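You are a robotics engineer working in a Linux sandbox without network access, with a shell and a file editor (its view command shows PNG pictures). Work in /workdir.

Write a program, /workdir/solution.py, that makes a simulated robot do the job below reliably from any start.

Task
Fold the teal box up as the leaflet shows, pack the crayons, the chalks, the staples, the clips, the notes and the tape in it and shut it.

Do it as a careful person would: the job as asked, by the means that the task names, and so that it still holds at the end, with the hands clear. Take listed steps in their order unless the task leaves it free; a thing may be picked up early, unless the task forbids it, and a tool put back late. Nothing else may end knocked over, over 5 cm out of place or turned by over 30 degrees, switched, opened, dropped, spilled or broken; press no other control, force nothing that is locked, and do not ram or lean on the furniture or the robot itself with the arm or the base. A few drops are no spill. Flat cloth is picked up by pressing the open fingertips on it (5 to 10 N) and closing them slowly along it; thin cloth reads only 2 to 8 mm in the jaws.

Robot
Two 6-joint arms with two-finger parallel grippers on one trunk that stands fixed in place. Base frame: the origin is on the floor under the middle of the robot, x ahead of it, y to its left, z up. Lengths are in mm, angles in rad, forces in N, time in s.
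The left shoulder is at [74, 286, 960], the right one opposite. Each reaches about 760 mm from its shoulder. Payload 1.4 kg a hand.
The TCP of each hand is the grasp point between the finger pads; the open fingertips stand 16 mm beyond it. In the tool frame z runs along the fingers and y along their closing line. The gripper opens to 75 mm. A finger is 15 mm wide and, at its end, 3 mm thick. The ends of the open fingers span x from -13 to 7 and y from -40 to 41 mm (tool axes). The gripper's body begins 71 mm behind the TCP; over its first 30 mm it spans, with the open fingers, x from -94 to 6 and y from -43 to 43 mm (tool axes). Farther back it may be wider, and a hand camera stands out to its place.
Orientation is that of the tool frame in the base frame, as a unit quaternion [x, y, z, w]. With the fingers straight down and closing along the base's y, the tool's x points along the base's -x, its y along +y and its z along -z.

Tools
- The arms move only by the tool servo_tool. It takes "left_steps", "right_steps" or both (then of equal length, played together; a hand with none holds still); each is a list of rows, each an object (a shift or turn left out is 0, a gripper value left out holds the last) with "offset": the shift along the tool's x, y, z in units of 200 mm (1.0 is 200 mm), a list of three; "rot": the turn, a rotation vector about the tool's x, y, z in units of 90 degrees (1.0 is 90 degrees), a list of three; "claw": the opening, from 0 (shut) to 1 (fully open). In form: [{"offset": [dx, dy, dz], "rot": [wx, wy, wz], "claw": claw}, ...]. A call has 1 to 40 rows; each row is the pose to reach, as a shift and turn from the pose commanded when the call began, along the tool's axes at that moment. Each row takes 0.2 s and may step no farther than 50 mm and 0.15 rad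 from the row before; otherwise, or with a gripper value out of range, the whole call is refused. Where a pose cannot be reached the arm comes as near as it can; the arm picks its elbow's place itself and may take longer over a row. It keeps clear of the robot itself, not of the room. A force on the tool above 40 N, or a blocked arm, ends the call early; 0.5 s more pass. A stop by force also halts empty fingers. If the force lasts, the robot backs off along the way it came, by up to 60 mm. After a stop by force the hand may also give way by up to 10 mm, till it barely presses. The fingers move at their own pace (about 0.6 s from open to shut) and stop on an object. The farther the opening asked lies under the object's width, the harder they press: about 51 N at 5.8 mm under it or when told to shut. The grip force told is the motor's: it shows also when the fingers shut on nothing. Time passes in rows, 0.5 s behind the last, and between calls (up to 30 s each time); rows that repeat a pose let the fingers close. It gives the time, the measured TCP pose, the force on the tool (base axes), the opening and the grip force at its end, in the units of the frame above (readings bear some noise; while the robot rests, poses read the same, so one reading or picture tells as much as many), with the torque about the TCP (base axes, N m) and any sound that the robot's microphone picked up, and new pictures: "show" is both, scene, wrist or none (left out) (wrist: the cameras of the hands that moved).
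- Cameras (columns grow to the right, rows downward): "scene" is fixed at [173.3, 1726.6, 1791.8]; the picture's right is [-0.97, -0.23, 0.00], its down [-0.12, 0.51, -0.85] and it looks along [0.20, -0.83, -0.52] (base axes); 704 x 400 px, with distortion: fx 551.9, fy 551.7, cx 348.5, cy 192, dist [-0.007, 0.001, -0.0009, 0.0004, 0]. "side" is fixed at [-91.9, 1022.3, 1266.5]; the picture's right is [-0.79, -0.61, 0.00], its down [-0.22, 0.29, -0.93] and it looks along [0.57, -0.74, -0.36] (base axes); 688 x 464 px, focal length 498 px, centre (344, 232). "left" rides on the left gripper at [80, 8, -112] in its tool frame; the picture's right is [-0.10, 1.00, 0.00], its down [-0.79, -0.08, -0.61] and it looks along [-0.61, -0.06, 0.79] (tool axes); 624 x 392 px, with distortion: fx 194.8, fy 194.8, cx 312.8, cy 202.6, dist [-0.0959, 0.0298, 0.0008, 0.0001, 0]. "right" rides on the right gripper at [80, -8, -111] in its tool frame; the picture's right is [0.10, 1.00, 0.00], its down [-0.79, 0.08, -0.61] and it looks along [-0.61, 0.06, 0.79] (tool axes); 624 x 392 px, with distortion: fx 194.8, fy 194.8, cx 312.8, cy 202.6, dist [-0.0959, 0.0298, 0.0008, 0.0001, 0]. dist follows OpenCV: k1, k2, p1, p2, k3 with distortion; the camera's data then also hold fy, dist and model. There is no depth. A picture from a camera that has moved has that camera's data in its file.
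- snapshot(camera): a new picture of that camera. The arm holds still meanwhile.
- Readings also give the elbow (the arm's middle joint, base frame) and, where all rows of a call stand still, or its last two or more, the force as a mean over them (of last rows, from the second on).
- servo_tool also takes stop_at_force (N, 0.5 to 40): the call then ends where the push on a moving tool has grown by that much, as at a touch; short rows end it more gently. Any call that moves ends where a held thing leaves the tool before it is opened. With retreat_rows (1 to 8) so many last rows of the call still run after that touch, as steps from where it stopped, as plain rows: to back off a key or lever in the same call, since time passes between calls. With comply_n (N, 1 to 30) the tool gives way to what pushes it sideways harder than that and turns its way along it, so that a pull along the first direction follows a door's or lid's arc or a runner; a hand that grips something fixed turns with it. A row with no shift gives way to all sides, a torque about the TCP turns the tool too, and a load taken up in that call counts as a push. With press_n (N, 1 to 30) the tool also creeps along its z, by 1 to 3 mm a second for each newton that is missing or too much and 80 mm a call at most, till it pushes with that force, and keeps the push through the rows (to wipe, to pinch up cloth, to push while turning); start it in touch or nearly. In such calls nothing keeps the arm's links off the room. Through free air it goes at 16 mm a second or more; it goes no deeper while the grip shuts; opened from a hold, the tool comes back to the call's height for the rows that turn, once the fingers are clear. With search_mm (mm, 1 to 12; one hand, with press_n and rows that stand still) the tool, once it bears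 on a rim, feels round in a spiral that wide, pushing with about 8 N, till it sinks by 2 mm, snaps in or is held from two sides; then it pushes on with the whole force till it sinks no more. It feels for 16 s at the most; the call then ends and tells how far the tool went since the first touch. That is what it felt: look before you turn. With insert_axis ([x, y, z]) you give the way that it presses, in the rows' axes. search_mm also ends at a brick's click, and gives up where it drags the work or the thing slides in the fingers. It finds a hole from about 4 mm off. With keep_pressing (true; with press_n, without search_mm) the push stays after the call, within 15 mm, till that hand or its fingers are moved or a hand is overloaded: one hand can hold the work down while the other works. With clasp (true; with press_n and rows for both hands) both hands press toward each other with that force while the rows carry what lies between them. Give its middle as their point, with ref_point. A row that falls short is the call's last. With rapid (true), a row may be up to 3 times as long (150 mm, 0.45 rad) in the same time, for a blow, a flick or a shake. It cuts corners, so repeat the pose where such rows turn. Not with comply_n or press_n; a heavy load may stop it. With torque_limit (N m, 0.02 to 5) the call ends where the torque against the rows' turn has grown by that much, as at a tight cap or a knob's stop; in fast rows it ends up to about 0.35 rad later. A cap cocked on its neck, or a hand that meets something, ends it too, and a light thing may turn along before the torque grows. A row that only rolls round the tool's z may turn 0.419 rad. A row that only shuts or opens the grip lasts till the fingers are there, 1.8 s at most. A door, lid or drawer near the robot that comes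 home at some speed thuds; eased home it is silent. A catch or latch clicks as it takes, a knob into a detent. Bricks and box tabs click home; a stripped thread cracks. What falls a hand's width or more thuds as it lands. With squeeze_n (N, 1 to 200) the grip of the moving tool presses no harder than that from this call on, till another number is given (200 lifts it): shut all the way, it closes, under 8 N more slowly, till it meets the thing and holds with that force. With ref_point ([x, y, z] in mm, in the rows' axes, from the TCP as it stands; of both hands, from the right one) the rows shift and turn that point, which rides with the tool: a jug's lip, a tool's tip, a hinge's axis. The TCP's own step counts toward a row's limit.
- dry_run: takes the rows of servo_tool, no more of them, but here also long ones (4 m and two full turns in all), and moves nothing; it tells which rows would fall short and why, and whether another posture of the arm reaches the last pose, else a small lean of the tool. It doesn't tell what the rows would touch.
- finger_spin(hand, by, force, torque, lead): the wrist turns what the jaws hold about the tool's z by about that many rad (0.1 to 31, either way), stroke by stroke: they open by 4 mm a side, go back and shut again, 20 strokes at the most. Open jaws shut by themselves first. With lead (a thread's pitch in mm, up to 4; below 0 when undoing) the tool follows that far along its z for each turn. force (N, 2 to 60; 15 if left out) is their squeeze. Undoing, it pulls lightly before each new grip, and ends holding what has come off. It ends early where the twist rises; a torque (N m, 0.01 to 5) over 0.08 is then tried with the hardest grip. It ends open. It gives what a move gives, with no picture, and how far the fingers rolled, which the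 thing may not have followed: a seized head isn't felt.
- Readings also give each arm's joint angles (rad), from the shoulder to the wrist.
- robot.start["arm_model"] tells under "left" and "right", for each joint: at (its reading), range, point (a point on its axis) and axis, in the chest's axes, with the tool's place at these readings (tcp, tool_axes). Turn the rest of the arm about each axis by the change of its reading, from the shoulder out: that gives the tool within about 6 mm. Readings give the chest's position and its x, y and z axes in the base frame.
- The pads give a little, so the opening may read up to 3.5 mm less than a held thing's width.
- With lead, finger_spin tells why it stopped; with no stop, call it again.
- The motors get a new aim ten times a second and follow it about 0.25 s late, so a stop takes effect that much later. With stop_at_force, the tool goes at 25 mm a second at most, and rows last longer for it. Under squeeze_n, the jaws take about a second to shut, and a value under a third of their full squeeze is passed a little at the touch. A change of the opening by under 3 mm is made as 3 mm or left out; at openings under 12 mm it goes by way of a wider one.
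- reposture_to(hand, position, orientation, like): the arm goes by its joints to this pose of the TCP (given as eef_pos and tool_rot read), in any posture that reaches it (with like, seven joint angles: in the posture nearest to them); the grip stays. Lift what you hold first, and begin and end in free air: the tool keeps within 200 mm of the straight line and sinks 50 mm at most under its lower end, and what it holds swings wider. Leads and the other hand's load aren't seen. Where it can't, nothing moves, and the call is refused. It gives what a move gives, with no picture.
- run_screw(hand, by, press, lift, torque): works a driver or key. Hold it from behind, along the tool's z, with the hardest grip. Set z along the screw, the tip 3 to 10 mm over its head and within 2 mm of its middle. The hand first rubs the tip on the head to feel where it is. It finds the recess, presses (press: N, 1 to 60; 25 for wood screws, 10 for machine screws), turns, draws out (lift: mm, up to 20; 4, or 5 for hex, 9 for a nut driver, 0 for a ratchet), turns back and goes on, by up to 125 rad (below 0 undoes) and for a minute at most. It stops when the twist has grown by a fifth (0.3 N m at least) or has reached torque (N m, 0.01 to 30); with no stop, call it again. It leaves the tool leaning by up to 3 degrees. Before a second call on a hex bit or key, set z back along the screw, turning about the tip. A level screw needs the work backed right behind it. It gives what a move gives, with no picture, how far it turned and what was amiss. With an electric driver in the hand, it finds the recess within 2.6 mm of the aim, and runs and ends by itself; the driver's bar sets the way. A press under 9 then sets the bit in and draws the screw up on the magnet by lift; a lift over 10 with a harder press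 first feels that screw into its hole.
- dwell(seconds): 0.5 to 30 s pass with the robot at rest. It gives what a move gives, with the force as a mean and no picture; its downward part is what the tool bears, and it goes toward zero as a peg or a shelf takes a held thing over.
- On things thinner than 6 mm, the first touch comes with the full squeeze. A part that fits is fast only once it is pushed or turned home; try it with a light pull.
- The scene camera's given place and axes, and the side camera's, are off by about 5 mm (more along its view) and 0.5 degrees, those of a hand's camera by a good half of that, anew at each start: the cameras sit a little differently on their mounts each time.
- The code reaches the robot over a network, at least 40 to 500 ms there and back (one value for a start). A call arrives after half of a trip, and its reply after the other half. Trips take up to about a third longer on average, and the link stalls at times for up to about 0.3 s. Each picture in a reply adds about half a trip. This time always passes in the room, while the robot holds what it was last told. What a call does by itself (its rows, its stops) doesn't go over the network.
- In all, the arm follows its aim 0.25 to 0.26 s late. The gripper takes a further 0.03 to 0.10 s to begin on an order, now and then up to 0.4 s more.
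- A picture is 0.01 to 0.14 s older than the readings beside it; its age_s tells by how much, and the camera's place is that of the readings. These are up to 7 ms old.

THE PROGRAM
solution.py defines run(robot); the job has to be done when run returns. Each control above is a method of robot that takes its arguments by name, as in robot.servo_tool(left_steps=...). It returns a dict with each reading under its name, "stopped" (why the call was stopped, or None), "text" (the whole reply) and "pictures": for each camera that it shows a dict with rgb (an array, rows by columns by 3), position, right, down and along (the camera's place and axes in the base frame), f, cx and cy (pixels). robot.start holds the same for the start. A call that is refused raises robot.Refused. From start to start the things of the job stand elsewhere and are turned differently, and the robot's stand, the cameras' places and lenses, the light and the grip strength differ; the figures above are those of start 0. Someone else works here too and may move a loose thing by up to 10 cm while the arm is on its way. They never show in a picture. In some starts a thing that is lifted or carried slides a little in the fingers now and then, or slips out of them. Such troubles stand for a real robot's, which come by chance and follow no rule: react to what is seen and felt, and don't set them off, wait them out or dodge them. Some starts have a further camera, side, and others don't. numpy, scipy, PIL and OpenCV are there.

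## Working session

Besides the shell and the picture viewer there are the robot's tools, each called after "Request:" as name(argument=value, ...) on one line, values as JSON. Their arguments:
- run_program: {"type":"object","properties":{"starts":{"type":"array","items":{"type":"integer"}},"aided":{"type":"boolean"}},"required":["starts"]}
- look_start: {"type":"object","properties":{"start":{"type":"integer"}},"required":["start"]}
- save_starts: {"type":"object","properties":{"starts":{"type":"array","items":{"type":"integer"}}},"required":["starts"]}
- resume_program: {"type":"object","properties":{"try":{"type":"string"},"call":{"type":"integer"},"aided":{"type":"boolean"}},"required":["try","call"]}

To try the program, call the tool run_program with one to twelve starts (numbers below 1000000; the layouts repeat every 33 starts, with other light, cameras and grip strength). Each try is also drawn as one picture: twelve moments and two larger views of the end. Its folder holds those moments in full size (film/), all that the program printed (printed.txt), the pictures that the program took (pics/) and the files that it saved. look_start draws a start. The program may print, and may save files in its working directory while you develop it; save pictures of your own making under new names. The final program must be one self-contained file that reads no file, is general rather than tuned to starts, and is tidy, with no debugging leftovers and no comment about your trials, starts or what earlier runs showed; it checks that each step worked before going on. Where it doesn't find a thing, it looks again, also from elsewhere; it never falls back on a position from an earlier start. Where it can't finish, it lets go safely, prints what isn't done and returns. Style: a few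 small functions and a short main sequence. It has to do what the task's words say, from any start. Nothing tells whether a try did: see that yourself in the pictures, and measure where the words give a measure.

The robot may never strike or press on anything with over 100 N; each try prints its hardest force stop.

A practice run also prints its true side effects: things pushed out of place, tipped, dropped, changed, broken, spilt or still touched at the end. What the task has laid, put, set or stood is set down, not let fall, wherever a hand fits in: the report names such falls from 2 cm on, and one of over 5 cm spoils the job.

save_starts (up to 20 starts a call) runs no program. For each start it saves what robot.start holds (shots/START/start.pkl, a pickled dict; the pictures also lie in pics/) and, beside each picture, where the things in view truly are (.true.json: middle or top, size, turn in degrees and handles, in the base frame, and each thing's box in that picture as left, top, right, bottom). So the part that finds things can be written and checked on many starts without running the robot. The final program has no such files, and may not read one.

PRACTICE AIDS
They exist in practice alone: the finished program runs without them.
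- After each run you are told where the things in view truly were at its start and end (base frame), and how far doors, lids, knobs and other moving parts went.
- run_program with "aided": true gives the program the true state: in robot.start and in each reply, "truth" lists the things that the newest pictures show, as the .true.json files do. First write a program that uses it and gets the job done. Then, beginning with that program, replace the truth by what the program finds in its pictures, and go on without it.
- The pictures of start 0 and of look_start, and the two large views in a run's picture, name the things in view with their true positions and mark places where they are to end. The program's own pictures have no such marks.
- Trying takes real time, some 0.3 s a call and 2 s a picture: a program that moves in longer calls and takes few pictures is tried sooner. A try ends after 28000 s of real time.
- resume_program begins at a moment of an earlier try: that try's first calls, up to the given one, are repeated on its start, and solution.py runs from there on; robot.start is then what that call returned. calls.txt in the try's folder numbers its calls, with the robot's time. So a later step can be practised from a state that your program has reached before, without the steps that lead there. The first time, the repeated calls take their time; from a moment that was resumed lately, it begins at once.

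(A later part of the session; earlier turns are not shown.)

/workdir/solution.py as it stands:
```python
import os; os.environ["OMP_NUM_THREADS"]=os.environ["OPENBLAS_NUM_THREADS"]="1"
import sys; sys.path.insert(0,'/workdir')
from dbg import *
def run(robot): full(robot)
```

Request:
run_program(starts=[107,116,125], aided=true)

```text
start 107: the program ran to its end; ended at 1837 s after 792 calls; force stops 0; side effects: none; picture: runs/100_start107/film.png
truly, at the start (base frame, mm): teal box middle [283.0, 97.0, 741.0], turned -91.0 degrees; crayons middle [351.0, -266.0, 761.0], turned 90.0 degrees; teal box inside top [284.0, 97.0, 743.0], turned -91.0 degrees; chalks middle [351.0, -156.0, 761.0], turned 90.0 degrees; staples middle [439.0, -266.0, 760.0], turned 90.0 degrees; clips middle [439.0, -156.0, 761.0], turned 90.0 degrees; notes middle [527.0, -265.0, 761.0], turned 90.0 degrees; tape middle [527.0, -155.0, 761.0], turned 90.0 degrees; teal box right side middle [281.0, -32.0, 741.0], turned to 0.0 degrees (shut 90.0, open 0.0); teal box right front ear middle [182.0, -30.0, 741.0], turned to -0.0 degrees (shut 90.0, open 0.0); teal box right back ear middle [377.0, -33.0, 741.0], turned to 0.0 degrees (shut 90.0, open 0.0); teal box front wall middle [186.0, 99.0, 741.0], turned to -0.0 degrees (shut 90.0, open 0.0); teal box back wall middle [379.0, 96.0, 741.0], turned to -0.0 degrees (shut 90.0, open 0.0); teal box wall top middle [160.0, 99.0, 741.0], turned to -0.0 degrees (shut 90.0, open 0.0); teal box inner wall middle [135.0, 99.0, 741.0], turned to -0.0 degrees (shut 90.0, open 0.0); teal box right lid wing middle [472.0, -24.0, 741.0], turned to 0.0 degrees (shut 90.0, open 0.0)
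truly, at the end (base frame, mm): teal box middle [284.0, 264.0, 741.0], turned -153.0 degrees; crayons middle [351.0, -266.0, 761.0], turned 90.0 degrees; teal box inside top [285.0, 263.0, 743.0], turned -153.0 degrees; chalks middle [351.0, -156.0, 761.0], turned 90.0 degrees; staples middle [439.0, -266.0, 760.0], turned 90.0 degrees; clips middle [439.0, -156.0, 761.0], turned 90.0 degrees; notes middle [527.0, -265.0, 761.0], turned 90.0 degrees; tape middle [527.0, -155.0, 761.0], turned 90.0 degrees; teal box wall top middle [252.0, 327.0, 787.0], turned to 86.8 degrees (shut 90.0, open 0.0); teal box front wall middle [250.0, 330.0, 764.0], turned to 89.4 degrees (shut 90.0, open 0.0); teal box left front ear middle [320.0, 363.0, 763.0], turned to 89.6 degrees (shut 90.0, open 0.0); teal box inner wall middle [253.0, 324.0, 765.0], turned to 92.3 degrees (shut 90.0, open 0.0); teal box left side middle [378.0, 313.0, 764.0], turned to 91.1 degrees (shut 90.0, open 0.0); teal box right side middle [190.0, 216.0, 764.0], turned to 91.4 degrees (shut 90.0, open 0.0); teal box left back ear middle [389.0, 236.0, 763.0], turned to 84.6 degrees (shut 90.0, open 0.0); teal box right back ear middle [243.0, 167.0, 763.0], turned to 97.2 degrees (shut 90.0, open 0.0)
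truly, parts that move: teal box right side turns from 90 (shut) to 0 (open) degrees: 0 at the start, 0 to 159.4 on the way, 91.4 at the end; teal box right front ear turns from 90 (shut) to 0 (open) degrees: -0 at the start, -68.5 to 172 on the way, 89.6 at the end; teal box right back ear turns from 90 (shut) to 0 (open) degrees: 0 at the start, -68.9 to 169.5 on the way, 97.2 at the end; teal box front wall turns from 90 (shut) to 0 (open) degrees: -0 at the start, -0 to 91.4 on the way, 89.4 at the end; teal box back wall turns from 90 (shut) to 0 (open) degrees: -0 at the start, -1.1 to 36.3 on the way, 10.4 at the end; teal box wall top turns from 90 (shut) to 0 (open) degrees: -0 at the start, -0.1 to 97.9 on the way, 86.8 at the end; teal box inner wall turns from 90 (shut) to 0 (open) degrees: -0 at the start, -0 to 107 on the way, 92.3 at the end; teal box right lid wing turns from 90 (shut) to 0 (open) degrees: 0 at the start, 0 to 172 on the way, 103.2 at the end
get_beari:46 fold_side:212 fold_fron:332 lock_wall:378 2678s stops 1 BAD 8
#### 787 recover

start 116: the program ran to its end; ended at 1861 s after 827 calls; force stops 0; side effects: none; picture: runs/100_start116/film.png
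truly, at the start (base frame, mm): teal box middle [360.0, 129.0, 741.0], turned -118.0 degrees; crayons middle [571.0, -156.0, 761.0], turned -84.0 degrees; teal box inside top [362.0, 128.0, 743.0], turned -118.0 degrees; chalks middle [583.0, -265.0, 761.0], turned -84.0 degrees; staples middle [483.0, -166.0, 760.0], turned -84.0 degrees; clips middle [495.0, -275.0, 761.0], turned -84.0 degrees; notes middle [396.0, -175.0, 761.0], turned -84.0 degrees; tape middle [408.0, -284.0, 761.0], turned -84.0 degrees; teal box right side middle [299.0, 15.0, 741.0], turned to 0.0 degrees (shut 90.0, open 0.0); teal box front wall middle [275.0, 175.0, 741.0], turned to -0.0 degrees (shut 90.0, open 0.0); teal box right front ear middle [212.0, 62.0, 741.0], turned to -0.0 degrees (shut 90.0, open 0.0); teal box back wall middle [446.0, 84.0, 741.0], turned to -0.0 degrees (shut 90.0, open 0.0); teal box wall top middle [252.0, 187.0, 741.0], turned to -0.0 degrees (shut 90.0, open 0.0); teal box right back ear middle [384.0, -30.0, 741.0], turned to 0.0 degrees (shut 90.0, open 0.0); teal box inner wall middle [230.0, 199.0, 741.0], turned to -0.0 degrees (shut 90.0, open 0.0); teal box left side middle [421.0, 243.0, 741.0], turned to 0.0 degrees (shut 90.0, open 0.0)
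truly, at the end (base frame, mm): teal box middle [325.0, 43.0, 741.0], turned -4.0 degrees; crayons middle [266.0, 57.0, 770.0], turned -94.0 degrees; teal box inside top [326.0, 45.0, 743.0], turned -4.0 degrees; chalks middle [265.0, 51.0, 752.0], turned 86.0 degrees; staples middle [326.0, 51.0, 769.0], turned -94.0 degrees; clips middle [325.0, 52.0, 752.0], turned -94.0 degrees; notes middle [386.0, 50.0, 752.0], turned -94.0 degrees; tape middle [385.0, 52.0, 770.0], turned -25.0 degrees; teal box left back ear middle [250.0, 118.0, 763.0], turned to 92.8 degrees (shut 90.0, open 0.0); teal box back wall middle [331.0, 118.0, 764.0], turned to 87.5 degrees (shut 90.0, open 0.0); yellow t-shirt middle [352.0, -846.0, 766.0], its own corners (two of the hem, then the upper outer ends) [[370.0, -854.0, 741.0], [336.0, -795.0, 741.0], [314.0, -759.0, 745.0], [418.0, -919.0, 741.0]], the middle of its top edge [352.0, -731.0, 741.0], 24% lying open
truly, parts that move: teal box right side turns from 90 (shut) to 0 (open) degrees: 0 at the start, 0 to 162.8 on the way, 90.3 at the end; teal box front wall turns from 90 (shut) to 0 (open) degrees: -0 at the start, -0 to 90.7 on the way, 89.4 at the end; teal box right front ear turns from 90 (shut) to 0 (open) degrees: -0 at the start, -78.8 to 172 on the way, 89.6 at the end; teal box back wall turns from 90 (shut) to 0 (open) degrees: -0 at the start, -1.1 to 90.9 on the way, 87.5 at the end; teal box wall top turns from 90 (shut) to 0 (open) degrees: -0 at the start, -0.1 to 97.3 on the way, 87.2 at the end; teal box right back ear turns from 90 (shut) to 0 (open) degrees: 0 at the start, -78.8 to 172 on the way, 92.4 at the end; teal box inner wall turns from 90 (shut) to 0 (open) degrees: -0 at the start, -0.1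 to 111.9 on the way, 91.9 at the end; teal box left side turns from 90 (shut) to 0 (open) degrees: 0 at the start, 0 to 162.9 on the way, 91.2 at the end
get_beari:46 fold_side:185 fold_fron:303 lock_wall:346 fold_back:629 pack_all:776 shut_lid:826 2797s stops 2 BAD 1
The box is folded, packed and shut.

start 125: the program ran to its end; ended at 2013 s after 829 calls; force stops 0; side effects: none; picture: runs/100_start125/film.png
truly, at the start (base frame, mm): teal box middle [360.0, 302.0, 741.0], turned -96.0 degrees; crayons middle [345.0, 12.0, 761.0], turned -7.0 degrees; teal box inside top [362.0, 302.0, 743.0], turned -96.0 degrees; chalks middle [454.0, -2.0, 761.0], turned -7.0 degrees; staples middle [334.0, -76.0, 760.0], turned -7.0 degrees; clips middle [443.0, -89.0, 761.0], turned -7.0 degrees; notes middle [323.0, -163.0, 761.0], turned -7.0 degrees; tape middle [432.0, -177.0, 761.0], turned -7.0 degrees; teal box right front ear middle [249.0, 183.0, 741.0], turned to -0.0 degrees (shut 90.0, open 0.0); teal box right side middle [348.0, 173.0, 741.0], turned to 0.0 degrees (shut 90.0, open 0.0); teal box right back ear middle [443.0, 164.0, 741.0], turned to 0.0 degrees (shut 90.0, open 0.0); teal box front wall middle [264.0, 311.0, 741.0], turned to -0.0 degrees (shut 90.0, open 0.0); teal box wall top middle [238.0, 314.0, 741.0], turned to -0.0 degrees (shut 90.0, open 0.0); teal box inner wall middle [213.0, 316.0, 741.0], turned to -0.0 degrees (shut 90.0, open 0.0); teal box back wall middle [456.0, 293.0, 741.0], turned to -0.0 degrees (shut 90.0, open 0.0); teal box right lid wing middle [539.0, 165.0, 741.0], turned to 0.0 degrees (shut 90.0, open 0.0)
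truly, at the end (base frame, mm): teal box middle [348.0, 248.0, 741.0], turned -2.0 degrees; crayons middle [285.0, 260.0, 752.0], turned 88.0 degrees; teal box inside top [348.0, 249.0, 743.0], turned -2.0 degrees; chalks middle [287.0, 264.0, 770.0], turned 88.0 degrees; staples middle [346.0, 260.0, 769.0], turned -91.0 degrees; clips middle [348.0, 261.0, 752.0], turned -92.0 degrees; notes middle [406.0, 261.0, 752.0], turned 177.0 degrees; tape middle [409.0, 256.0, 770.0], turned -44.0 degrees; teal box left back ear middle [270.0, 321.0, 764.0], turned to 90.2 degrees (shut 90.0, open 0.0); teal box back wall middle [350.0, 323.0, 764.0], turned to 87.5 degrees (shut 90.0, open 0.0); teal box left lid wing middle [250.0, 256.0, 766.0], turned to 102.2 degrees (shut 90.0, open 0.0); teal box left side middle [241.0, 252.0, 764.0], turned to 90.5 degrees (shut 90.0, open 0.0); teal box lid middle [348.0, 255.0, 783.0], turned to 95.2 degrees (shut 90.0, open 0.0); teal box right back ear middle [431.0, 315.0, 764.0], turned to 90.2 degrees (shut 90.0, open 0.0); yellow t-shirt middle [402.0, -696.0, 766.0], its own corners (two of the hem, then the upper outer ends) [[420.0, -704.0, 741.0], [386.0, -645.0, 741.0], [364.0, -609.0, 745.0], [468.0, -769.0, 741.0]], the middle of its top edge [402.0, -581.0, 741.0], 24% lying open; teal box left front ear middle [267.0, 180.0, 764.0], turned to 89.6 degrees (shut 90.0, open 0.0)
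truly, parts that move: teal box right front ear turns from 90 (shut) to 0 (open) degrees: -0 at the start, -58 to 167.6 on the way, 89.6 at the end; teal box right side turns from 90 (shut) to 0 (open) degrees: 0 at the start, 0 to 155.7 on the way, 90.2 at the end; teal box right back ear turns from 90 (shut) to 0 (open) degrees: 0 at the start, -58.4 to 168.7 on the way, 90.2 at the end; teal box front wall turns from 90 (shut) to 0 (open) degrees: -0 at the start, -0 to 91.4 on the way, 89.4 at the end; teal box wall top turns from 90 (shut) to 0 (open) degrees: -0 at the start, -0 to 87.7 on the way, 84.3 at the end; teal box inner wall turns from 90 (shut) to 0 (open) degrees: -0 at the start, -0 to 110.4 on the way, 94.7 at the end; teal box back wall turns from 90 (shut) to 0 (open) degrees: -0 at the start, -1.1 to 90.9 on the way, 87.5 at the end; teal box right lid wing turns from 90 (shut) to 0 (open) degrees: 0 at the start, 0 to 172 on the way, 102.7 at the end
get_beari:46 fold_side:155 fold_fron:293 lock_wall:378 fold_back:647 pack_all:772 shut_lid:828 2969s stops 3 BAD 2
The box is folded, packed and shut.
```

```bash
cd /workdir; cp final_099.py solution.py; sed -E 's/ F \[[^]]*\]//' runs/100_start107/log.txt | sed -n '/#### 3[0-9][0-9] fold_back/,$p' | cut -c1-190 | head -170
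```

```text
#### 378 fold_back
#### 378 fold_ear left back ear
   left arrange 2089 -> [341.  96. -91.] [43.] hops [(np.int32(1), 7)]
382 seer ok 0.91/0.04 d[-3.3  0.2  0.5] fw:90 wt:90 iw:90 rs:90 rfe:90 rbe:-35 ls:90 lfe:90 lbe:-44 | rs:92 rfe:90 wt:87 rbe:-35 iw:92 fw:89 lfe:90 box 494,85,742 -108 t0
389 seer ok 0.73/0.03 d[-1.2 -7.4 -2.7] fw:90 wt:90 iw:90 rs:90 rfe:90 rbe:-34 ls:90 lfe:90 lbe:-44 | rs:92 rfe:90 wt:87 iw:92 fw:89 rbe:-35 lfe:90 box 347,81,742 -93 t0
   left choose hold [55.  0.  3.] cost 40 17
392 seer ok 0.97/0.01 d[-0.1  2.6  2.4] fw:90 wt:90 iw:90 rs:90 rfe:90 rbe:-34 ls:90 lfe:90 lbe:-44 | rs:92 rfe:90 wt:87 iw:92 fw:89 rbe:-35 lfe:90 box 347,81,742 -93 t0
398 seel ok 0.87/0.01 d[ 2.2 -6.4 -0.3] fw:90 wt:90 iw:90 rs:90 rfe:90 rbe:-36 ls:90 lfe:90 lbe:-43 | rs:92 rfe:90 lbe:-45 iw:92 fw:89 wt:87 ls:92 rbe:-35 box 348,82,741 -93 t0
400 ear 60 [-0.2 -0.1 -1. ] [-0.5 -0.9  0.2] l [-94.   23.6  19.3] o 0.0 
407 seer ok 0.80/0.02 d[-1.6  8.8  2.8] fw:90 wt:90 iw:90 rs:90 rfe:90 rbe:-36 ls:90 lfe:90 lbe:84 | rbe:-35 lbe:98 rs:92 wt:87 iw:92 ls:92 box 348,82,741 -93 t0
   evidence 84 by 0
410 seer ok 0.96/0.02 d[ 3.2 -1.  -0.2] fw:90 wt:90 iw:90 rs:90 rfe:90 rbe:-35 ls:90 lfe:90 lbe:100 | wt:87 iw:92 fw:89 rfe:90 rs:92 lfe:90 ls:92 lbe:98 box 348,82,741 -93 t0
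   evidence 100 by 16
413 seer ok 0.96/0.01 d[-1.3 -4.1 -2.8] fw:90 wt:90 iw:90 rs:90 rfe:90 rbe:-35 ls:90 lfe:90 lbe:98 | wt:87 rs:92 lbe:98 rbe:-35 iw:92 fw:89 rfe:90 box 348,82,741 -93 t0
   evidence 96 by 33
== 413 
#### 413 fold_ear right back ear
   left arrange 66 -> [416. 150.  73.] [48.] hops [(np.int32(0), 15), (np.int32(0), 7)]
   right choose hold [-55.  -0.   3.] cost 43 12
417 seel ok 0.96/0.02 d[-3.1 -3.3  3.6] fw:90 wt:90 iw:90 rs:90 rfe:90 rbe:-35 ls:90 lfe:90 lbe:99 | ls:92 lfe:90 lbe:98 wt:87 iw:92 fw:89 rfe:90 box 348,82,741 -93 t0
423 seer ok 0.99/0.02 d[ 2.   3.5 -1.2] fw:90 wt:90 iw:90 rs:90 rfe:90 rbe:-35 ls:90 lfe:90 lbe:98 | ls:92 lfe:90 lbe:98 rbe:-35 iw:92 fw:89 wt:87 rs:92 box 348,82,741 -93 t0
425 ear 80 [ 0.3 -0.1 -1. ] [-0.2 -1.   0.1] r [96.4 27.4 15.8] o 0.0 
432 seel ok 0.85/0.02 d[-3.8 -6.1  1.9] fw:90 wt:90 iw:90 rs:90 rfe:90 rbe:-60 ls:90 lfe:90 lbe:98 | lbe:98 rbe:98 ls:92 wt:87 iw:92 rs:92 box 348,81,741 -93 t0
   evidence -60 by 0
435 seel ok 0.96/0.02 d[4.8 4.1 3.3] fw:90 wt:90 iw:90 rs:90 rfe:90 rbe:99 ls:90 lfe:90 lbe:99 | rbe:98 rs:92 rfe:90 wt:87 iw:92 fw:89 box 348,81,741 -93 t0
   evidence 96 by 10
438 seel ok 0.89/0.02 d[ 1.3 -2.1 -6.2] fw:90 wt:90 iw:90 rs:90 rfe:90 rbe:98 ls:90 lfe:90 lbe:101 | wt:87 iw:92 fw:89 lfe:90 ls:92 rfe:90 lbe:98 rs:92 box 348,81,741 -93 t0
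   evidence 96 by 15
== 438 
#### 438 crease left wing
   left arrange 43 -> [ 246.  208. -136.] [ 0.  0. 14.] hops [(np.int32(0), 13)]
441 seel ok 0.89/0.04 d[-3.4 -0.8  0.2] fw:90 wt:90 iw:90 rs:90 rfe:90 rbe:99 ls:90 lfe:90 lbe:100 | ls:92 lbe:98 lfe:90 wt:87 iw:92 fw:89 box 348,81,741 -93 t0
448 seel ok 0.85/0.02 d[ 5.  -4.4 -4. ] fw:90 wt:90 iw:90 rs:90 rfe:90 rbe:99 ls:90 lfe:90 lbe:100 | ls:91 lbe:98 lfe:90 wt:87 iw:92 fw:89 box 263,199,742 -137 t0
   left choose 1
   left choose way -1 0
451 seel ok 0.95/0.01 d[ 4.4 -0.4  7.5] fw:90 wt:90 iw:90 rs:90 rfe:90 rbe:99 ls:90 lfe:90 lbe:100 | lbe:98 ls:91 rbe:98 box 263,199,742 -137 t0
457 pry 0.4 -6 l [-111.2  215.4   14.4] o 32.3 
462 seel ok 0.96/0.02 d[-4.4  0.6 -6.3] fw:90 wt:90 iw:90 rs:90 rfe:90 rbe:100 ls:90 lfe:90 lbe:99 lw:24 | ls:91 lbe:98 llw:23 lfe:90 wt:87 iw:92 box 262,199,742 -138 t0
   evidence 32 by 1
465 seel ok 0.95/0.01 d[ 2.4 -1.8  3.6] fw:90 wt:90 iw:90 rs:90 rfe:90 rbe:97 ls:90 lfe:90 lbe:98 lw:23 | llw:23 lbe:98 ls:91 rbe:98 box 262,199,742 -138 t0
   evidence 24 by 4
468 seel ok 0.95/0.01 d[ 0.3  1.3 -4.4] fw:90 wt:90 iw:90 rs:90 rfe:90 rbe:99 ls:90 lfe:90 lbe:99 lw:24 | lbe:98 rbe:98 wt:87 ls:91 rs:92 iw:92 fw:89 box 262,199,742 -138 t0
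   evidence 24 by 4
471 seel ok 0.96/0.01 d[-1.2 -2.5  4.3] fw:90 wt:90 iw:90 rs:90 rfe:90 rbe:98 ls:90 lfe:90 lbe:96 lw:24 | lbe:98 rbe:98 llw:23 ls:91 box 262,199,742 -138 t0
   evidence 24 by 3
== 471 
   left choose 1
   left choose way -1 0
474 seel ok 0.97/0.01 d[ 1.8 -0.9  3.8] fw:90 wt:90 iw:90 rs:90 rfe:90 rbe:98 ls:90 lfe:90 lbe:96 lw:24 | llw:23 lbe:98 ls:91 rbe:98 box 262,199,742 -138 t0
478 fold 34 117 37 33 l [-81.4 212.4   8.5] o 27.1 
483 seel ok 0.83/0.02 d[-3.2 -0.1 -8.4] fw:90 wt:90 iw:90 rs:90 rfe:90 rbe:99 ls:90 lfe:90 lbe:97 lw:72 | ls:91 lbe:98 llw:59 lfe:90 wt:87 iw:92 fw:89 box 263,199,742 -138 t0
   evidence 72 by 16
486 seel ok 0.90/0.01 d[2.  1.4 4.7] fw:90 wt:90 iw:90 rs:90 rfe:90 rbe:99 ls:90 lfe:90 lbe:97 lw:61 | rbe:98 lbe:98 llw:59 rs:92 box 263,199,742 -138 t0
   evidence 64 by 2
489 seel ok 0.97/0.01 d[ 1.2 -0.3 -4.7] fw:90 wt:90 iw:90 rs:90 rfe:90 rbe:99 ls:90 lfe:90 lbe:99 lw:60 | rbe:98 lbe:98 wt:87 rs:92 iw:92 ls:91 fw:89 box 263,199,742 -138 t0
   evidence 64 by 3
492 seel ok 0.96/0.01 d[-0.3 -4.1  3.9] fw:90 wt:90 iw:90 rs:90 rfe:90 rbe:97 ls:90 lfe:90 lbe:99 lw:60 | llw:59 lbe:98 ls:91 rbe:98 box 263,199,742 -138 t0
   evidence 64 by 18
== 492 
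#### 492 crease left wing
   left choose 2
   left choose way -1 0
495 seel ok 0.98/0.00 d[-2.1  0.   3.3] fw:90 wt:90 iw:90 rs:90 rfe:90 rbe:97 ls:90 lfe:90 lbe:99 lw:60 | llw:59 lbe:98 ls:91 rbe:98 box 263,199,742 -138 t0
499 fold 42 132 40 34 l [-69.9 214.    9.5] o 30.4 
501 flat l [-65.2 215.2   2. ] o 13.0 
507 seel ok 0.85/0.01 d[-3.6  0.  -6.6] fw:90 wt:90 iw:90 rs:90 rfe:90 rbe:99 ls:90 lfe:90 lbe:98 lw:100 | rbe:98 lbe:98 wt:87 rs:92 iw:92 ls:91 fw:89 box 262,198,742 -138 t0
   evidence 100 by 23
510 seel ok 0.95/0.01 d[3.6 1.3 2. ] fw:90 wt:90 iw:90 rs:90 rfe:90 rbe:97 ls:90 lfe:90 lbe:98 lw:101 | llw:103 lbe:98 rbe:98 ls:91 box 262,198,742 -138 t0
   evidence 100 by 50
== 510 
#### 510 crease right wing
   left choose 0
   left choose way 1 0
513 seel ok 0.98/0.01 d[-1.3 -1.2  3.9] fw:90 wt:90 iw:90 rs:90 rfe:90 rbe:97 ls:90 lfe:90 lbe:98 lw:102 | rbe:98 rs:92 llw:103 box 262,198,742 -138 t0
519 pry 0.1 -4 l [102.8 213.9   0.8] o 0.0 
524 seel BAD 0.87/0.09 d[0. 0. 0.] fw:90 wt:90 iw:90 rs:90 rfe:90 rbe:97 rw:8 ls:90 lfe:90 lbe:98 lw:103 | rbe:98 rs:92 rfe:90 wt:87 rlw:7 iw:92 fw:89 box 262,198,742 -138 t0
527 seel ok 0.97/0.01 d[ 0.7  1.5 -1.4] fw:90 wt:90 iw:90 rs:90 rfe:90 rbe:97 rw:10 ls:90 lfe:90 lbe:97 lw:103 | rlw:7 rbe:98 llw:102 rs:92 box 262,198,742 -138 t0
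   evidence 12 by 2
530 seel ok 0.89/0.01 d[-0.8  1.5 -4.8] fw:90 wt:90 iw:90 rs:90 rfe:90 rbe:99 rw:11 ls:90 lfe:90 lbe:98 lw:103 | rbe:98 lbe:98 wt:87 rs:92 iw:92 ls:91 fw:89 box 262,198,742 -138 t0
   evidence 12 by 2
533 seel ok 0.97/0.01 d[ 2.4 -1.1  3.7] fw:90 wt:90 iw:90 rs:90 rfe:90 rbe:97 rw:5 ls:90 lfe:90 lbe:98 lw:103 | llw:102 rlw:7 rbe:98 lbe:98 box 262,198,742 -138 t0
   evidence 0 by 2
536 seel ok 0.90/0.08 d[ 1.1 -0.5 -2.4] fw:90 wt:90 iw:90 rs:90 rfe:90 rbe:97 rw:3 ls:90 lfe:90 lbe:98 lw:102 | rlw:7 rbe:98 rs:92 rfe:90 wt:87 box 262,198,742 -138 t0
   evidence 0 by 2
== 536 
   left choose 0
   left choose way 1 0
539 seel ok 0.94/0.01 d[-0.7  0.7  5.7] fw:90 wt:90 iw:90 rs:90 rfe:90 rbe:97 rw:3 ls:90 lfe:90 lbe:98 lw:103 | rlw:7 rbe:98 rs:92 llw:102 lbe:98 box 262,198,742 -138 t0
545 pry 0.1 -7 l [115.5 182.5  12.7] o 32.3 
550 seel BAD 0.88/0.09 d[-0. -0.  0.] fw:90 wt:90 iw:90 rs:90 rfe:90 rbe:97 rw:29 ls:90 lfe:90 lbe:98 lw:104 | rbe:98 rs:92 rfe:90 wt:87 rlw:29 iw:92 fw:89 box 262,200,742 -138 t0
553 seel ok 0.96/0.01 d[ 0.2  1.4 -2.4] fw:90 wt:90 iw:90 rs:90 rfe:90 rbe:97 rw:31 ls:90 lfe:90 lbe:96 lw:103 | rlw:29 rbe:98 llw:102 rs:92 box 262,200,742 -138 t0
   evidence 36 by 5
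556 seel ok 0.96/0.02 d[-1.3  5.5 -2.4] fw:90 wt:90 iw:90 rs:90 rfe:90 rbe:97 rw:35 ls:90 lfe:90 lbe:96 lw:103 | rbe:98 lbe:98 llw:102 rlw:29 rs:92 box 262,200,742 -138 t0
   evidence 36 by 6
559 seel BAD 0.90/0.09 d[0. 0. 0.] fw:90 wt:90 iw:90 rs:90 rfe:90 rbe:97 rw:29 ls:90 lfe:90 lbe:96 lw:103 | rlw:29 rbe:98 rs:92 rfe:90 wt:87 box 262,200,742 -138 t0
562 seel ok 0.97/0.02 d[ 3.4 -2.9 -3.7] fw:90 wt:90 iw:90 rs:90 rfe:90 rbe:98 rw:30 ls:90 lfe:90 lbe:98 lw:103 | rbe:98 wt:87 lbe:98 rs:92 iw:92 ls:91 fw:89 box 262,200,742 -138 t0
   evidence 32 by 10
== 562 
   left choose 0
   left choose way 1 0
565 seel ok 0.95/0.01 d[-3.2 -1.9  9. ] fw:90 wt:90 iw:90 rs:90 rfe:90 rbe:98 rw:31 ls:90 lfe:90 lbe:98 lw:104 | rlw:29 rbe:98 rs:92 llw:102 lbe:98 box 262,200,742 -138 t0
569 fold 36 117 28 32 l [ 81.  181.7   5.6] o 26.9 
574 seel BAD 0.73/0.10 d[-0.  0.  0.] fw:90 wt:90 iw:90 rs:90 rfe:90 rbe:97 rw:78 ls:90 lfe:90 lbe:98 lw:104 | rbe:98 rs:92 rfe:90 wt:87 rlw:65 iw:92 fw:89 box 262,201,742 -137 t0
577 seel ok 0.96/0.01 d[ 2.   1.7 -2.4] fw:90 wt:90 iw:90 rs:90 rfe:90 rbe:98 rw:66 ls:90 lfe:90 lbe:97 lw:104 | rlw:65 rbe:98 llw:102 rs:92 box 262,201,742 -137 t0
   evidence 67 by 36
580 seel ok 0.95/0.02 d[-0.7  5.2 -1.7] fw:90 wt:90 iw:90 rs:90 rfe:90 rbe:98 rw:66 ls:90 lfe:90 lbe:97 lw:104 | llw:102 lbe:98 rbe:98 rlw:65 ls:91 box 262,201,742 -137 t0
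   evidence 67 by 56
== 580 
#### 580 crease right wing
   left choose 0
   left choose way 1 0
583 seel ok 0.99/0.00 d[-2.2 -4.5  2.4] fw:90 wt:90 iw:90 rs:90 rfe:90 rbe:98 rw:66 ls:90 lfe:90 lbe:97 lw:103 | rlw:65 rbe:98 rs:92 llw:102 lbe:98 box 262,201,742 -137 t0
587 fold 42 132 40 34 l [ 70.3 181.8   9.9] o 30.0 
589 flat l [ 62.2 180.9   2.2] o 12.4 
595 seel ok 0.91/0.01 d[ 2.1  1.8 -2.6] fw:90 wt:90 iw:90 rs:90 rfe:90 rbe:98 rw:104 ls:90 lfe:90 lbe:96 lw:104 | llw:102 lbe:98 rlw:103 rbe:98 ls:91 box 262,201,742 -137 t0
   evidence 106 by 34
598 seel ok 0.92/0.01 d[0.1 0.3 5.1] fw:90 wt:90 iw:90 rs:90 rfe:90 rbe:97 rw:100 ls:90 lfe:90 lbe:97 lw:103 | rlw:103 rbe:98 rs:92 llw:102 box 262,201,742 -137 t0
   evidence 106 by 39
== 598 
#### 598 crease tuck
   right choose 15
   right choose way 1 10
602 seer ok 0.88/0.01 d[-3.1  1.5 -4.8] fw:90 wt:90 iw:90 rs:90 rfe:90 rbe:96 rw:103 ls:90 lfe:90 lbe:95 lw:103 | rlw:103 llw:102 rbe:98 lbe:98 box 262,201,742 -137 t0
608 pry 0.1 -4 r [ 11.9 259.7   3.3] o 0.0 
613 seer ok 0.93/0.01 d[-0.4 -0.3 -1.5] fw:90 wt:90 iw:90 rs:90 rfe:90 rbe:94 rw:101 ls:90 lfe:90 lbe:95 lw:102 | rlw:103 llw:102 rbe:98 lfe:90 box 261,202,742 -137 t0
   evidence 0 by 3
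616 seer ok 0.81/0.03 d[-0.5  3.5  1.8] fw:90 wt:90 iw:90 rs:90 rfe:90 rbe:94 rw:102 ls:90 lfe:90 lbe:95 lw:103 | rbe:98 rlw:103 rs:92 lbe:98 rfe:90 box 261,202,742 -137 t0
   evidence 0 by 11
619 seer ok 0.97/0.02 d[-1.8 -1.4 -1. ] fw:90 wt:90 iw:90 rs:90 rfe:90 rbe:94 rw:103 ls:90 lfe:90 lbe:97 lw:104 | rlw:103 llw:102 rbe:98 lbe:98 lfe:90 box 261,202,742 -137 t0
   evidence 0 by 16
== 619 
   right choose 15
   right choose way 1 10
622 seer ok 0.87/0.01 d[ 1.7 -0.4 -0.7] fw:90 wt:90 iw:90 rs:90 rfe:90 rbe:93 rw:103 ls:90 lfe:90 lbe:95 lw:103 | rlw:103 llw:102 rbe:98 lbe:98 box 261,202,742 -137 t0
628 pry 0.1 -7 r [ 12.3 265.1   4. ] o 0.0 
633 seer ok 0.90/0.02 d[-5.5  4.4 -1.1] fw:90 wt:90 iw:90 rs:90 rfe:90 rbe:93 rw:101 ls:90 lfe:90 lbe:95 lw:102 | rlw:103 llw:102 lfe:90 rbe:98 box 256,208,742 -137 t0
   evidence 0 by 3
636 seer ok 0.78/0.04 d[-1.1  3.1  1.4] fw:90 wt:90 iw:90 rs:90 rfe:90 rbe:93 rw:102 ls:90 lfe:90 lbe:95 lw:103 | rbe:98 rlw:103 rs:92 lbe:98 rfe:90 box 256,208,742 -137 t0
   evidence 0 by 14
639 seer ok 0.96/0.02 d[-1.1 -1.4 -1.1] fw:90 wt:90 iw:90 rs:90 rfe:90 rbe:93 rw:103 ls:90 lfe:90 lbe:97 lw:103 | rlw:103 llw:102 rbe:98 lbe:98 lfe:90 box 256,208,742 -137 t0
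   evidence 0 by 19
== 639 
   right choose 15
   right choose way 1 10
642 seer ok 0.90/0.01 d[ 1.  -0.8 -0.6] fw:90 wt:90 iw:90 rs:90 rfe:90 rbe:93 rw:103 ls:90 lfe:90 lbe:95 lw:103 | rlw:103 llw:102 rbe:98 lbe:98 box 256,208,742 -137 t0
648 pry 0.0 -2 r [ 16.5 256.7   2.6] o 0.0 
653 seer ok 0.91/0.01 d[ 0.2 -1.2 -1.4] fw:90 wt:90 iw:90 tuck:3 rs:90 rfe:90 rbe:93 rw:101 ls:90 lfe:90 lbe:95 lw:103 | rlw:103 lf:3 llw:102 rbe:98 lfe:90 box 256,207,742 -137 t0
   evidence 4 by 3
656 seer ok 0.79/0.04 d[-1.1  4.3  2.5] fw:90 wt:90 iw:90 rs:90 rfe:90 rbe:93 rw:102 ls:90 lfe:90 lbe:95 lw:103 | rbe:98 rlw:103 rs:92 lbe:97 lf:3 rfe:90 box 256,207,742 -137 t0
   evidence 0 by 10
659 seer ok 0.96/0.02 d[-1.2 -2.4 -2.1] fw:90 wt:90 iw:90 tuck:2 rs:90 rfe:90 rbe:93 rw:103 ls:90 lfe:90 lbe:97 lw:104 | lf:3 rlw:103 llw:102 rbe:98 lbe:97 lfe:90 box 256,207,742 -137 t0
   evidence 0 by 14
== 659 
   right choose 15
   right choose way 1 10
662 seer ok 0.90/0.01 d[ 1.2 -0.  -0.8] fw:90 wt:90 iw:90 tuck:2 rs:90 rfe:90 rbe:93 rw:103 ls:90 lfe:90 lbe:95 lw:103 | lf:3 rlw:103 llw:102 rbe:98 lbe:97 box 256,207,742 -137 t0
668 pry 0.0 -4 r [ 12.6 267.3  16.8] o 31.1 
673 seer ok 0.91/0.01 d[ 1.8 -2.  -2. ] fw:90 wt:90 iw:90 tuck:22 rs:90 rfe:90 rbe:93 rw:101 ls:90 lfe:90 lbe:95 lw:103 | lf:25 rlw:103 llw:102 rbe:98 lfe:90 box 258,205,742 -137 t0
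   evidence 24 by 3
676 seer ok 0.92/0.01 d[-2.3  4.7  4. ] fw:90 wt:90 iw:90 tuck:23 rs:90 rfe:90 rbe:93 rw:100 ls:90 lfe:90 lbe:95 lw:104 | rbe:98 rlw:103 rs:92 lf:25 lbe:97 rfe:90 box 258,205,742 -137 t0
   evidence 24 by 4
679 seer ok 0.87/0.03 d[ 3.2 -5.7 -1.9] fw:90 wt:90 iw:90 tuck:26 rs:90 rfe:90 rbe:94 rw:100 ls:90 lfe:90 lbe:94 lw:103 | lf:25 rlw:103 llw:102 rbe:98 lbe:97 lfe:90 box 258,205,742 -137 t0
   evidence 28 by 8
682 seer ok 0.82/0.03 d[ 1.4  0.6 -0.4] fw:90 wt:90 iw:90 tuck:23 rs:90 rfe:90 rbe:94 rw:101 ls:90 lfe:90 lbe:94 lw:103 | rlw:103 lf:25 rbe:98 llw:102 rs:92 box 258,205,742 -137 t0
   evidence 24 by 11
== 682 
   right choose 15
   right choose way 1 10
685 seer ok 0.91/0.01 d[-1.7  1.1  1.2] fw:90 wt:90 iw:90 tuck:22 rs:90 rfe:90 rbe:93 rw:103 ls:90 lfe:90 lbe:95 lw:103 | lf:25 rlw:103 llw:102 rbe:98 lbe:97 box 258,205,742 -137 t0
689 fold 34 117 38 33 r [ 12.6 243.6  11.6] o 27.9 
```

```bash
cd /workdir && for d in runs/100_start116 runs/100_start125; do echo == $d; grep -E " tuck \[| edge [0-9]| hook " $d/log.txt | sed -E 's/(ls|rs|lfe|rfe|lbe|rbe|fw|ff|wt|lw|rw):-?[0-9]+ //g; s/ box .*//' | cut -c1-150; done; cat src/g_fold.py
```

```text
== runs/100_start116
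792 hook [66. 49.] [ 1.2  0.4 -4.4] l [ 1.2 55.6 50.5] F [0.8 2.3 3.2] o 61.9 iw:92 lf:66 bw:91 lid:66
797 edge 68 dark 0.07 share 0.22 r [   8.4 -105.    65. ] F [ 2.1  0.9 -1. ] o 45.4 bw:91 lid:67 lf:66 iw:92
799 tuck [-2.9 -0.9 -2.1] [67. 49.] r [  5.  -71.5  48.4] F [-0.  -2.3  0.5] o 53.3 lf:79 bw:91 iw:92 lid:67
801 tuck [-0.1 -1.6 -5.5] [67. 52.] r [  7.5 -55.6  40.1] F [-0.5 -8.9  1.5] o 53.4 iw:92 lf:119 bw:91 lid:67
803 tuck [ -0.5  -0.5 -11. ] [75. 51.] r [  7.5 -54.9  19.9] F [-1.3 -8.7  0.3] o 45.4 iw:92 lf:116 bw:91 lid:75
805 tuck [ 0.3  0.7 -9.5] [82. 49.] r [  8.3 -55.6  17.4] F [-1.  -5.1  0.4] o 45.0 iw:92 lf:122 bw:91 lid:80
807 tuck [-1.9 -1.6 -0.5] [85. 51.] r [  6.5 -80.2  32. ] F [ 1.6  0.7 -0.9] o 45.4 lf:95 iw:92 bw:91 lid:83
811 edge 74 dark 0.74 share 0.22 r [   6.6 -103.2   62.6] F [ 0.2  0.6 -0.6] o 45.4 bw:91 lid:83 lf:95 iw:92
== runs/100_start125
789 hook [62. 50.] [-0.3  2.7 -2.2] l [-0.3 57.3 53. ] F [1.7 5.7 5.7] o 64.6 bw:91 iw:94 lf:63 lid:70
794 edge 74 dark 0.08 share 0.31 r [  -2.4 -118.8   73.4] F [ 0.4  0.5 -1.3] o 45.0 bw:91 lf:60 lid:73 iw:94
799 edge 70 dark 0.06 share 0.29 r [  -1.7 -116.9   76.5] F [ 1.3  0.7 -1.2] o 45.0 bw:91 lf:60 lid:69 iw:94
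801 tuck [0.8 1.7 0.4] [60. 51.] r [  0.1 -85.5  60. ] F [-2.4 -2.8  1.4] o 52.9 lf:66 bw:91 iw:94 lid:69
803 tuck [6.1 2.2 1.7] [62. 61.] r [  5.5 -67.1  55.9] F [ -1.4 -11.5   3.5] o 52.7 lf:102 iw:94 bw:85 lid:76
805 tuck [  4.4   3.4 -11.8] [67. 59.] r [  4.1 -66.9  31.7] F [-2.4 -8.9  1.8] o 44.8 iw:94 bw:86 lf:109 lid:80
807 tuck [  4.8   3.8 -12.8] [74. 57.] r [  4.5 -68.7  26.7] F [ 0.2 -4.  -0.4] o 44.5 iw:94 lf:112 bw:87 lid:86
809 tuck [ 0.  -0.6 -3.5] [80. 56.] r [ -0.4 -94.7  42.5] F [ 0.9  1.  -1.8] o 44.8 bw:87 iw:95 lf:88 lid:91
813 edge 64 dark 0.79 share 0.37 r [  -0.7 -117.5   77.6] F [ 0.9  1.7 -2.4] o 44.8 bw:87 lid:92 lf:88 iw:95
# ---------------------------------------------------------------- creasing a flap with one hand

LEAN, NIP = 50, 9


class Crease:
    """A way for the jaws to stand across a hinge: one finger on the flat card, the other beyond the flap's edge."""

    def __init__(self, name, along, flip, pitch):
        _, self.outward, distance, outline = PANELS[name]
        self.length = max(np.dot(outline, self.outward[:2])) - distance
        self.force = 2.1 * np.ptp(np.dot(outline, np.cross(Z, self.outward)[:2])) / self.length
        self.hinge = self.outward * distance + abs(np.cross(Z, self.outward)) * along
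        self.name, self.flip, self.pitch = name, flip, pitch

    def pose(self, inside, lean, gap, height=0):
        """The inner fingertip this far inside the hinge, the hand leaning inward over it."""
        cos, sin = cos_sin(lean)
        span, across = self.outward * cos + Z * sin, self.flip * np.cross(self.outward, Z)
        along = self.outward * sin - Z * cos
        axes = np.array([across, np.cross(along, across), along]).T @ turn(Y, -self.pitch)[:3, :3]
        corner = axes[:, 0] * (5 if self.pitch > 0 else -7 if self.pitch < 0 else 0)
        return pose(axes, self.hinge - self.outward * inside + Z * (CARD + height) + span * gap / 2 - corner)

    def stance(self, inside, angle, depth):
        """The lean and the gap at which the outer finger holds the flap at this angle, its edge that far up the pad."""
        cos, sin = cos_sin(angle)
        edge = np.array([inside + self.length * cos, self.length * sin - CARD / 2])
        face = edge - 9 * np.array([cos, sin]) + CARD / 2 * np.array([sin, -cos])
        lean = heading(edge) - np.degrees(np.arcsin(min(depth / norm(edge), 1)))
        lean = np.clip(min(max(lean, angle - 90), heading(face)), -3, LEAN)
        crossing = (inside * sin + CARD) / np.sin(np.radians(angle - lean)) if angle > 90 + lean else 0
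        return lean, max(edge @ cos_sin(lean), crossing)


def crease_ways(job, name):
    middle = 200 if 'wing' in name else 0
    options = [Crease(name, middle + along, flip, pitch)
               for along in (-16, 16) for flip in (1, -1) for pitch in range(-15, 36, 5)]
    poses = np.array([[way.pose(20, lean, 50) for lean in (-3, LEAN)] for way in options])
    free = clearance(poses, 50, job.raised([name, *(other for other in NAMES if PANELS[other][0] == name)])).min(1)
    footing = [way.hinge + way.outward * reach for way in (options[0], options[-1]) for reach in (15, -60)]
    return Ways(options, poses, [abs(way.pitch) for way in options] + 10 * np.maximum(10 - free, 0), footing, 27, PANELS[name][1])


def stand(job, arm, way, inside, lean, gap, force):
    """Set the inner finger down on the card and press."""
    hover(job, arm, way.pose(inside, lean, gap), gap, 45)
    press(job, arm, way.pose(inside, lean, gap), gap, force)


def let_go(job, arm, way, inside, held, free):
    """Let the flap spring back, going from one lean and gap to another about the inner finger, and lift the hand off."""
    stances = np.linspace(held, free, 6)[1:]
    job.move(arm, [Aim(job.frame @ way.pose(inside, lean, gap), gap, -6 * Z) for lean, gap in stances])
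    job.move(arm, job.aims([way.pose(inside, *free, height) for height in (0, 6, 70)]))


def pry(job, arm, way, extra, down=25):
    """Break a flat flap's crease: nip its cut edge against the finger on the card and rock the hand inward."""
    away = unit((way.hinge - apply(inv(job.frame), arm.shoulder)) * [1, 1, 0]) @ way.outward
    gap, lean = way.length + NIP + 5.5, -4 - 4 * max(away, 0) - extra       # the load tips the hand away from the shoulder
    stand(job, arm, way, NIP, lean, gap, down)
    job.move(arm, job.aims([way.pose(NIP, lean, gap - 5)] * 6, 0, down), squeeze_n=22)
    job.move(arm, job.aims([way.pose(NIP, lean, gap - 6) for lean in np.linspace(lean + 8, 32, 5)], 0, down))
    job.move(arm, job.aims([way.pose(NIP, LEAN, gap - 7)], 0, down), squeeze_n=2 * way.force)
    trace(job, arm, f'pry {away:.1f} {lean:.0f}')
    let_go(job, arm, way, NIP, (LEAN, gap - 7), (10, JAWS))


def flatten(job, arm, way, inside, seconds, force=28):
    """With the outer fingertip on the flap that leans far over, press it down onto the card and let it up again."""
    def aim(angle, force):
        cos, sin = cos_sin(angle)
        radius = min(way.length - 7, inside * cos_sin(48)[1] / cos_sin(228 - angle)[1])
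        tip = radius * np.array([cos, sin]) + CARD / 2 * np.array([sin, -cos - 1]) + [inside, 0]
        return job.placed([Aim(way.pose(inside, heading(tip), norm(tip)), norm(tip), -force * (Z + way.outward / 4))])[0]

    job.move(arm, [aim(angle, force) for angle in (138, 144, 150, 156, 162, 168, 174, 174, 174)], step=8, squeeze_n=200)
    job.wait(seconds)
    trace(job, arm, 'flat')
    job.move(arm, [aim(angle, force) for angle, force in ((165, 20), (150, 14), (135, 12))], step=8)


def fold_over(job, arm, way, most, seconds=0, down=24):
    """Stand one finger on the card and carry the raised flap over with the other, like a pair of compasses."""
    start = job.angles[way.name]
    depth = 12 if start > 50 else min(way.length * cos_sin(start)[1], 30)
    inside = max(spot for spot in range(10, int(way.length) + 7) if way.stance(spot, start, depth)[1] < JAWS - 7)
    lean, gap = way.stance(inside, start, depth)
    most = min(most, LEAN + np.degrees(np.arccos(max((4 - inside * cos_sin(LEAN)[0]) / way.length, -1))))
    stand(job, arm, way, inside, lean, JAWS, down)
    stances = [(lean, opening) for opening in np.linspace(JAWS, gap, 5)]
    stances += [way.stance(inside, angle, depth) for angle in np.r_[start:most:6, [most] * 3]]
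    job.move(arm, [Aim(job.frame @ way.pose(inside, lean, gap), max(gap - 4, 0), -down * Z)
                   for lean, gap in stances], squeeze_n=2.5 * way.force)
    trace(job, arm, f'fold {inside} {most:.0f} {stances[-1][0]:.0f} {stances[-1][1]:.0f}')
    if seconds:
        flatten(job, arm, way, inside, seconds)
    let_go(job, arm, way, inside, stances[-1], (max(lean, 3), JAWS))


def crease(job, name, wanted, later=(), tries=9):
    """Bend a flap of the flat card so far over that it comes to rest at the wanted angle."""
    def step():
        arrange(job, [crease_ways(job, flap) for flap in (name, *later)])
        arm, way = choose(job, crease_ways(job, name))
        trace(job, arm, f'choose way {way.flip} {way.pitch}')
        if job.angles[name] < 8:
            pry(job, arm, way, next(extras))
        elif job.angles[name] <= 50:
            fold_over(job, arm, way, 117)
        else:
            fold_over(job, arm, way, 132 if wanted > 75 else 126, 0 if wanted < 75 else 12)

    extras = itertools.cycle((0, 2.5, -2))
    return work_on(job, name, wanted, step, tries)
```

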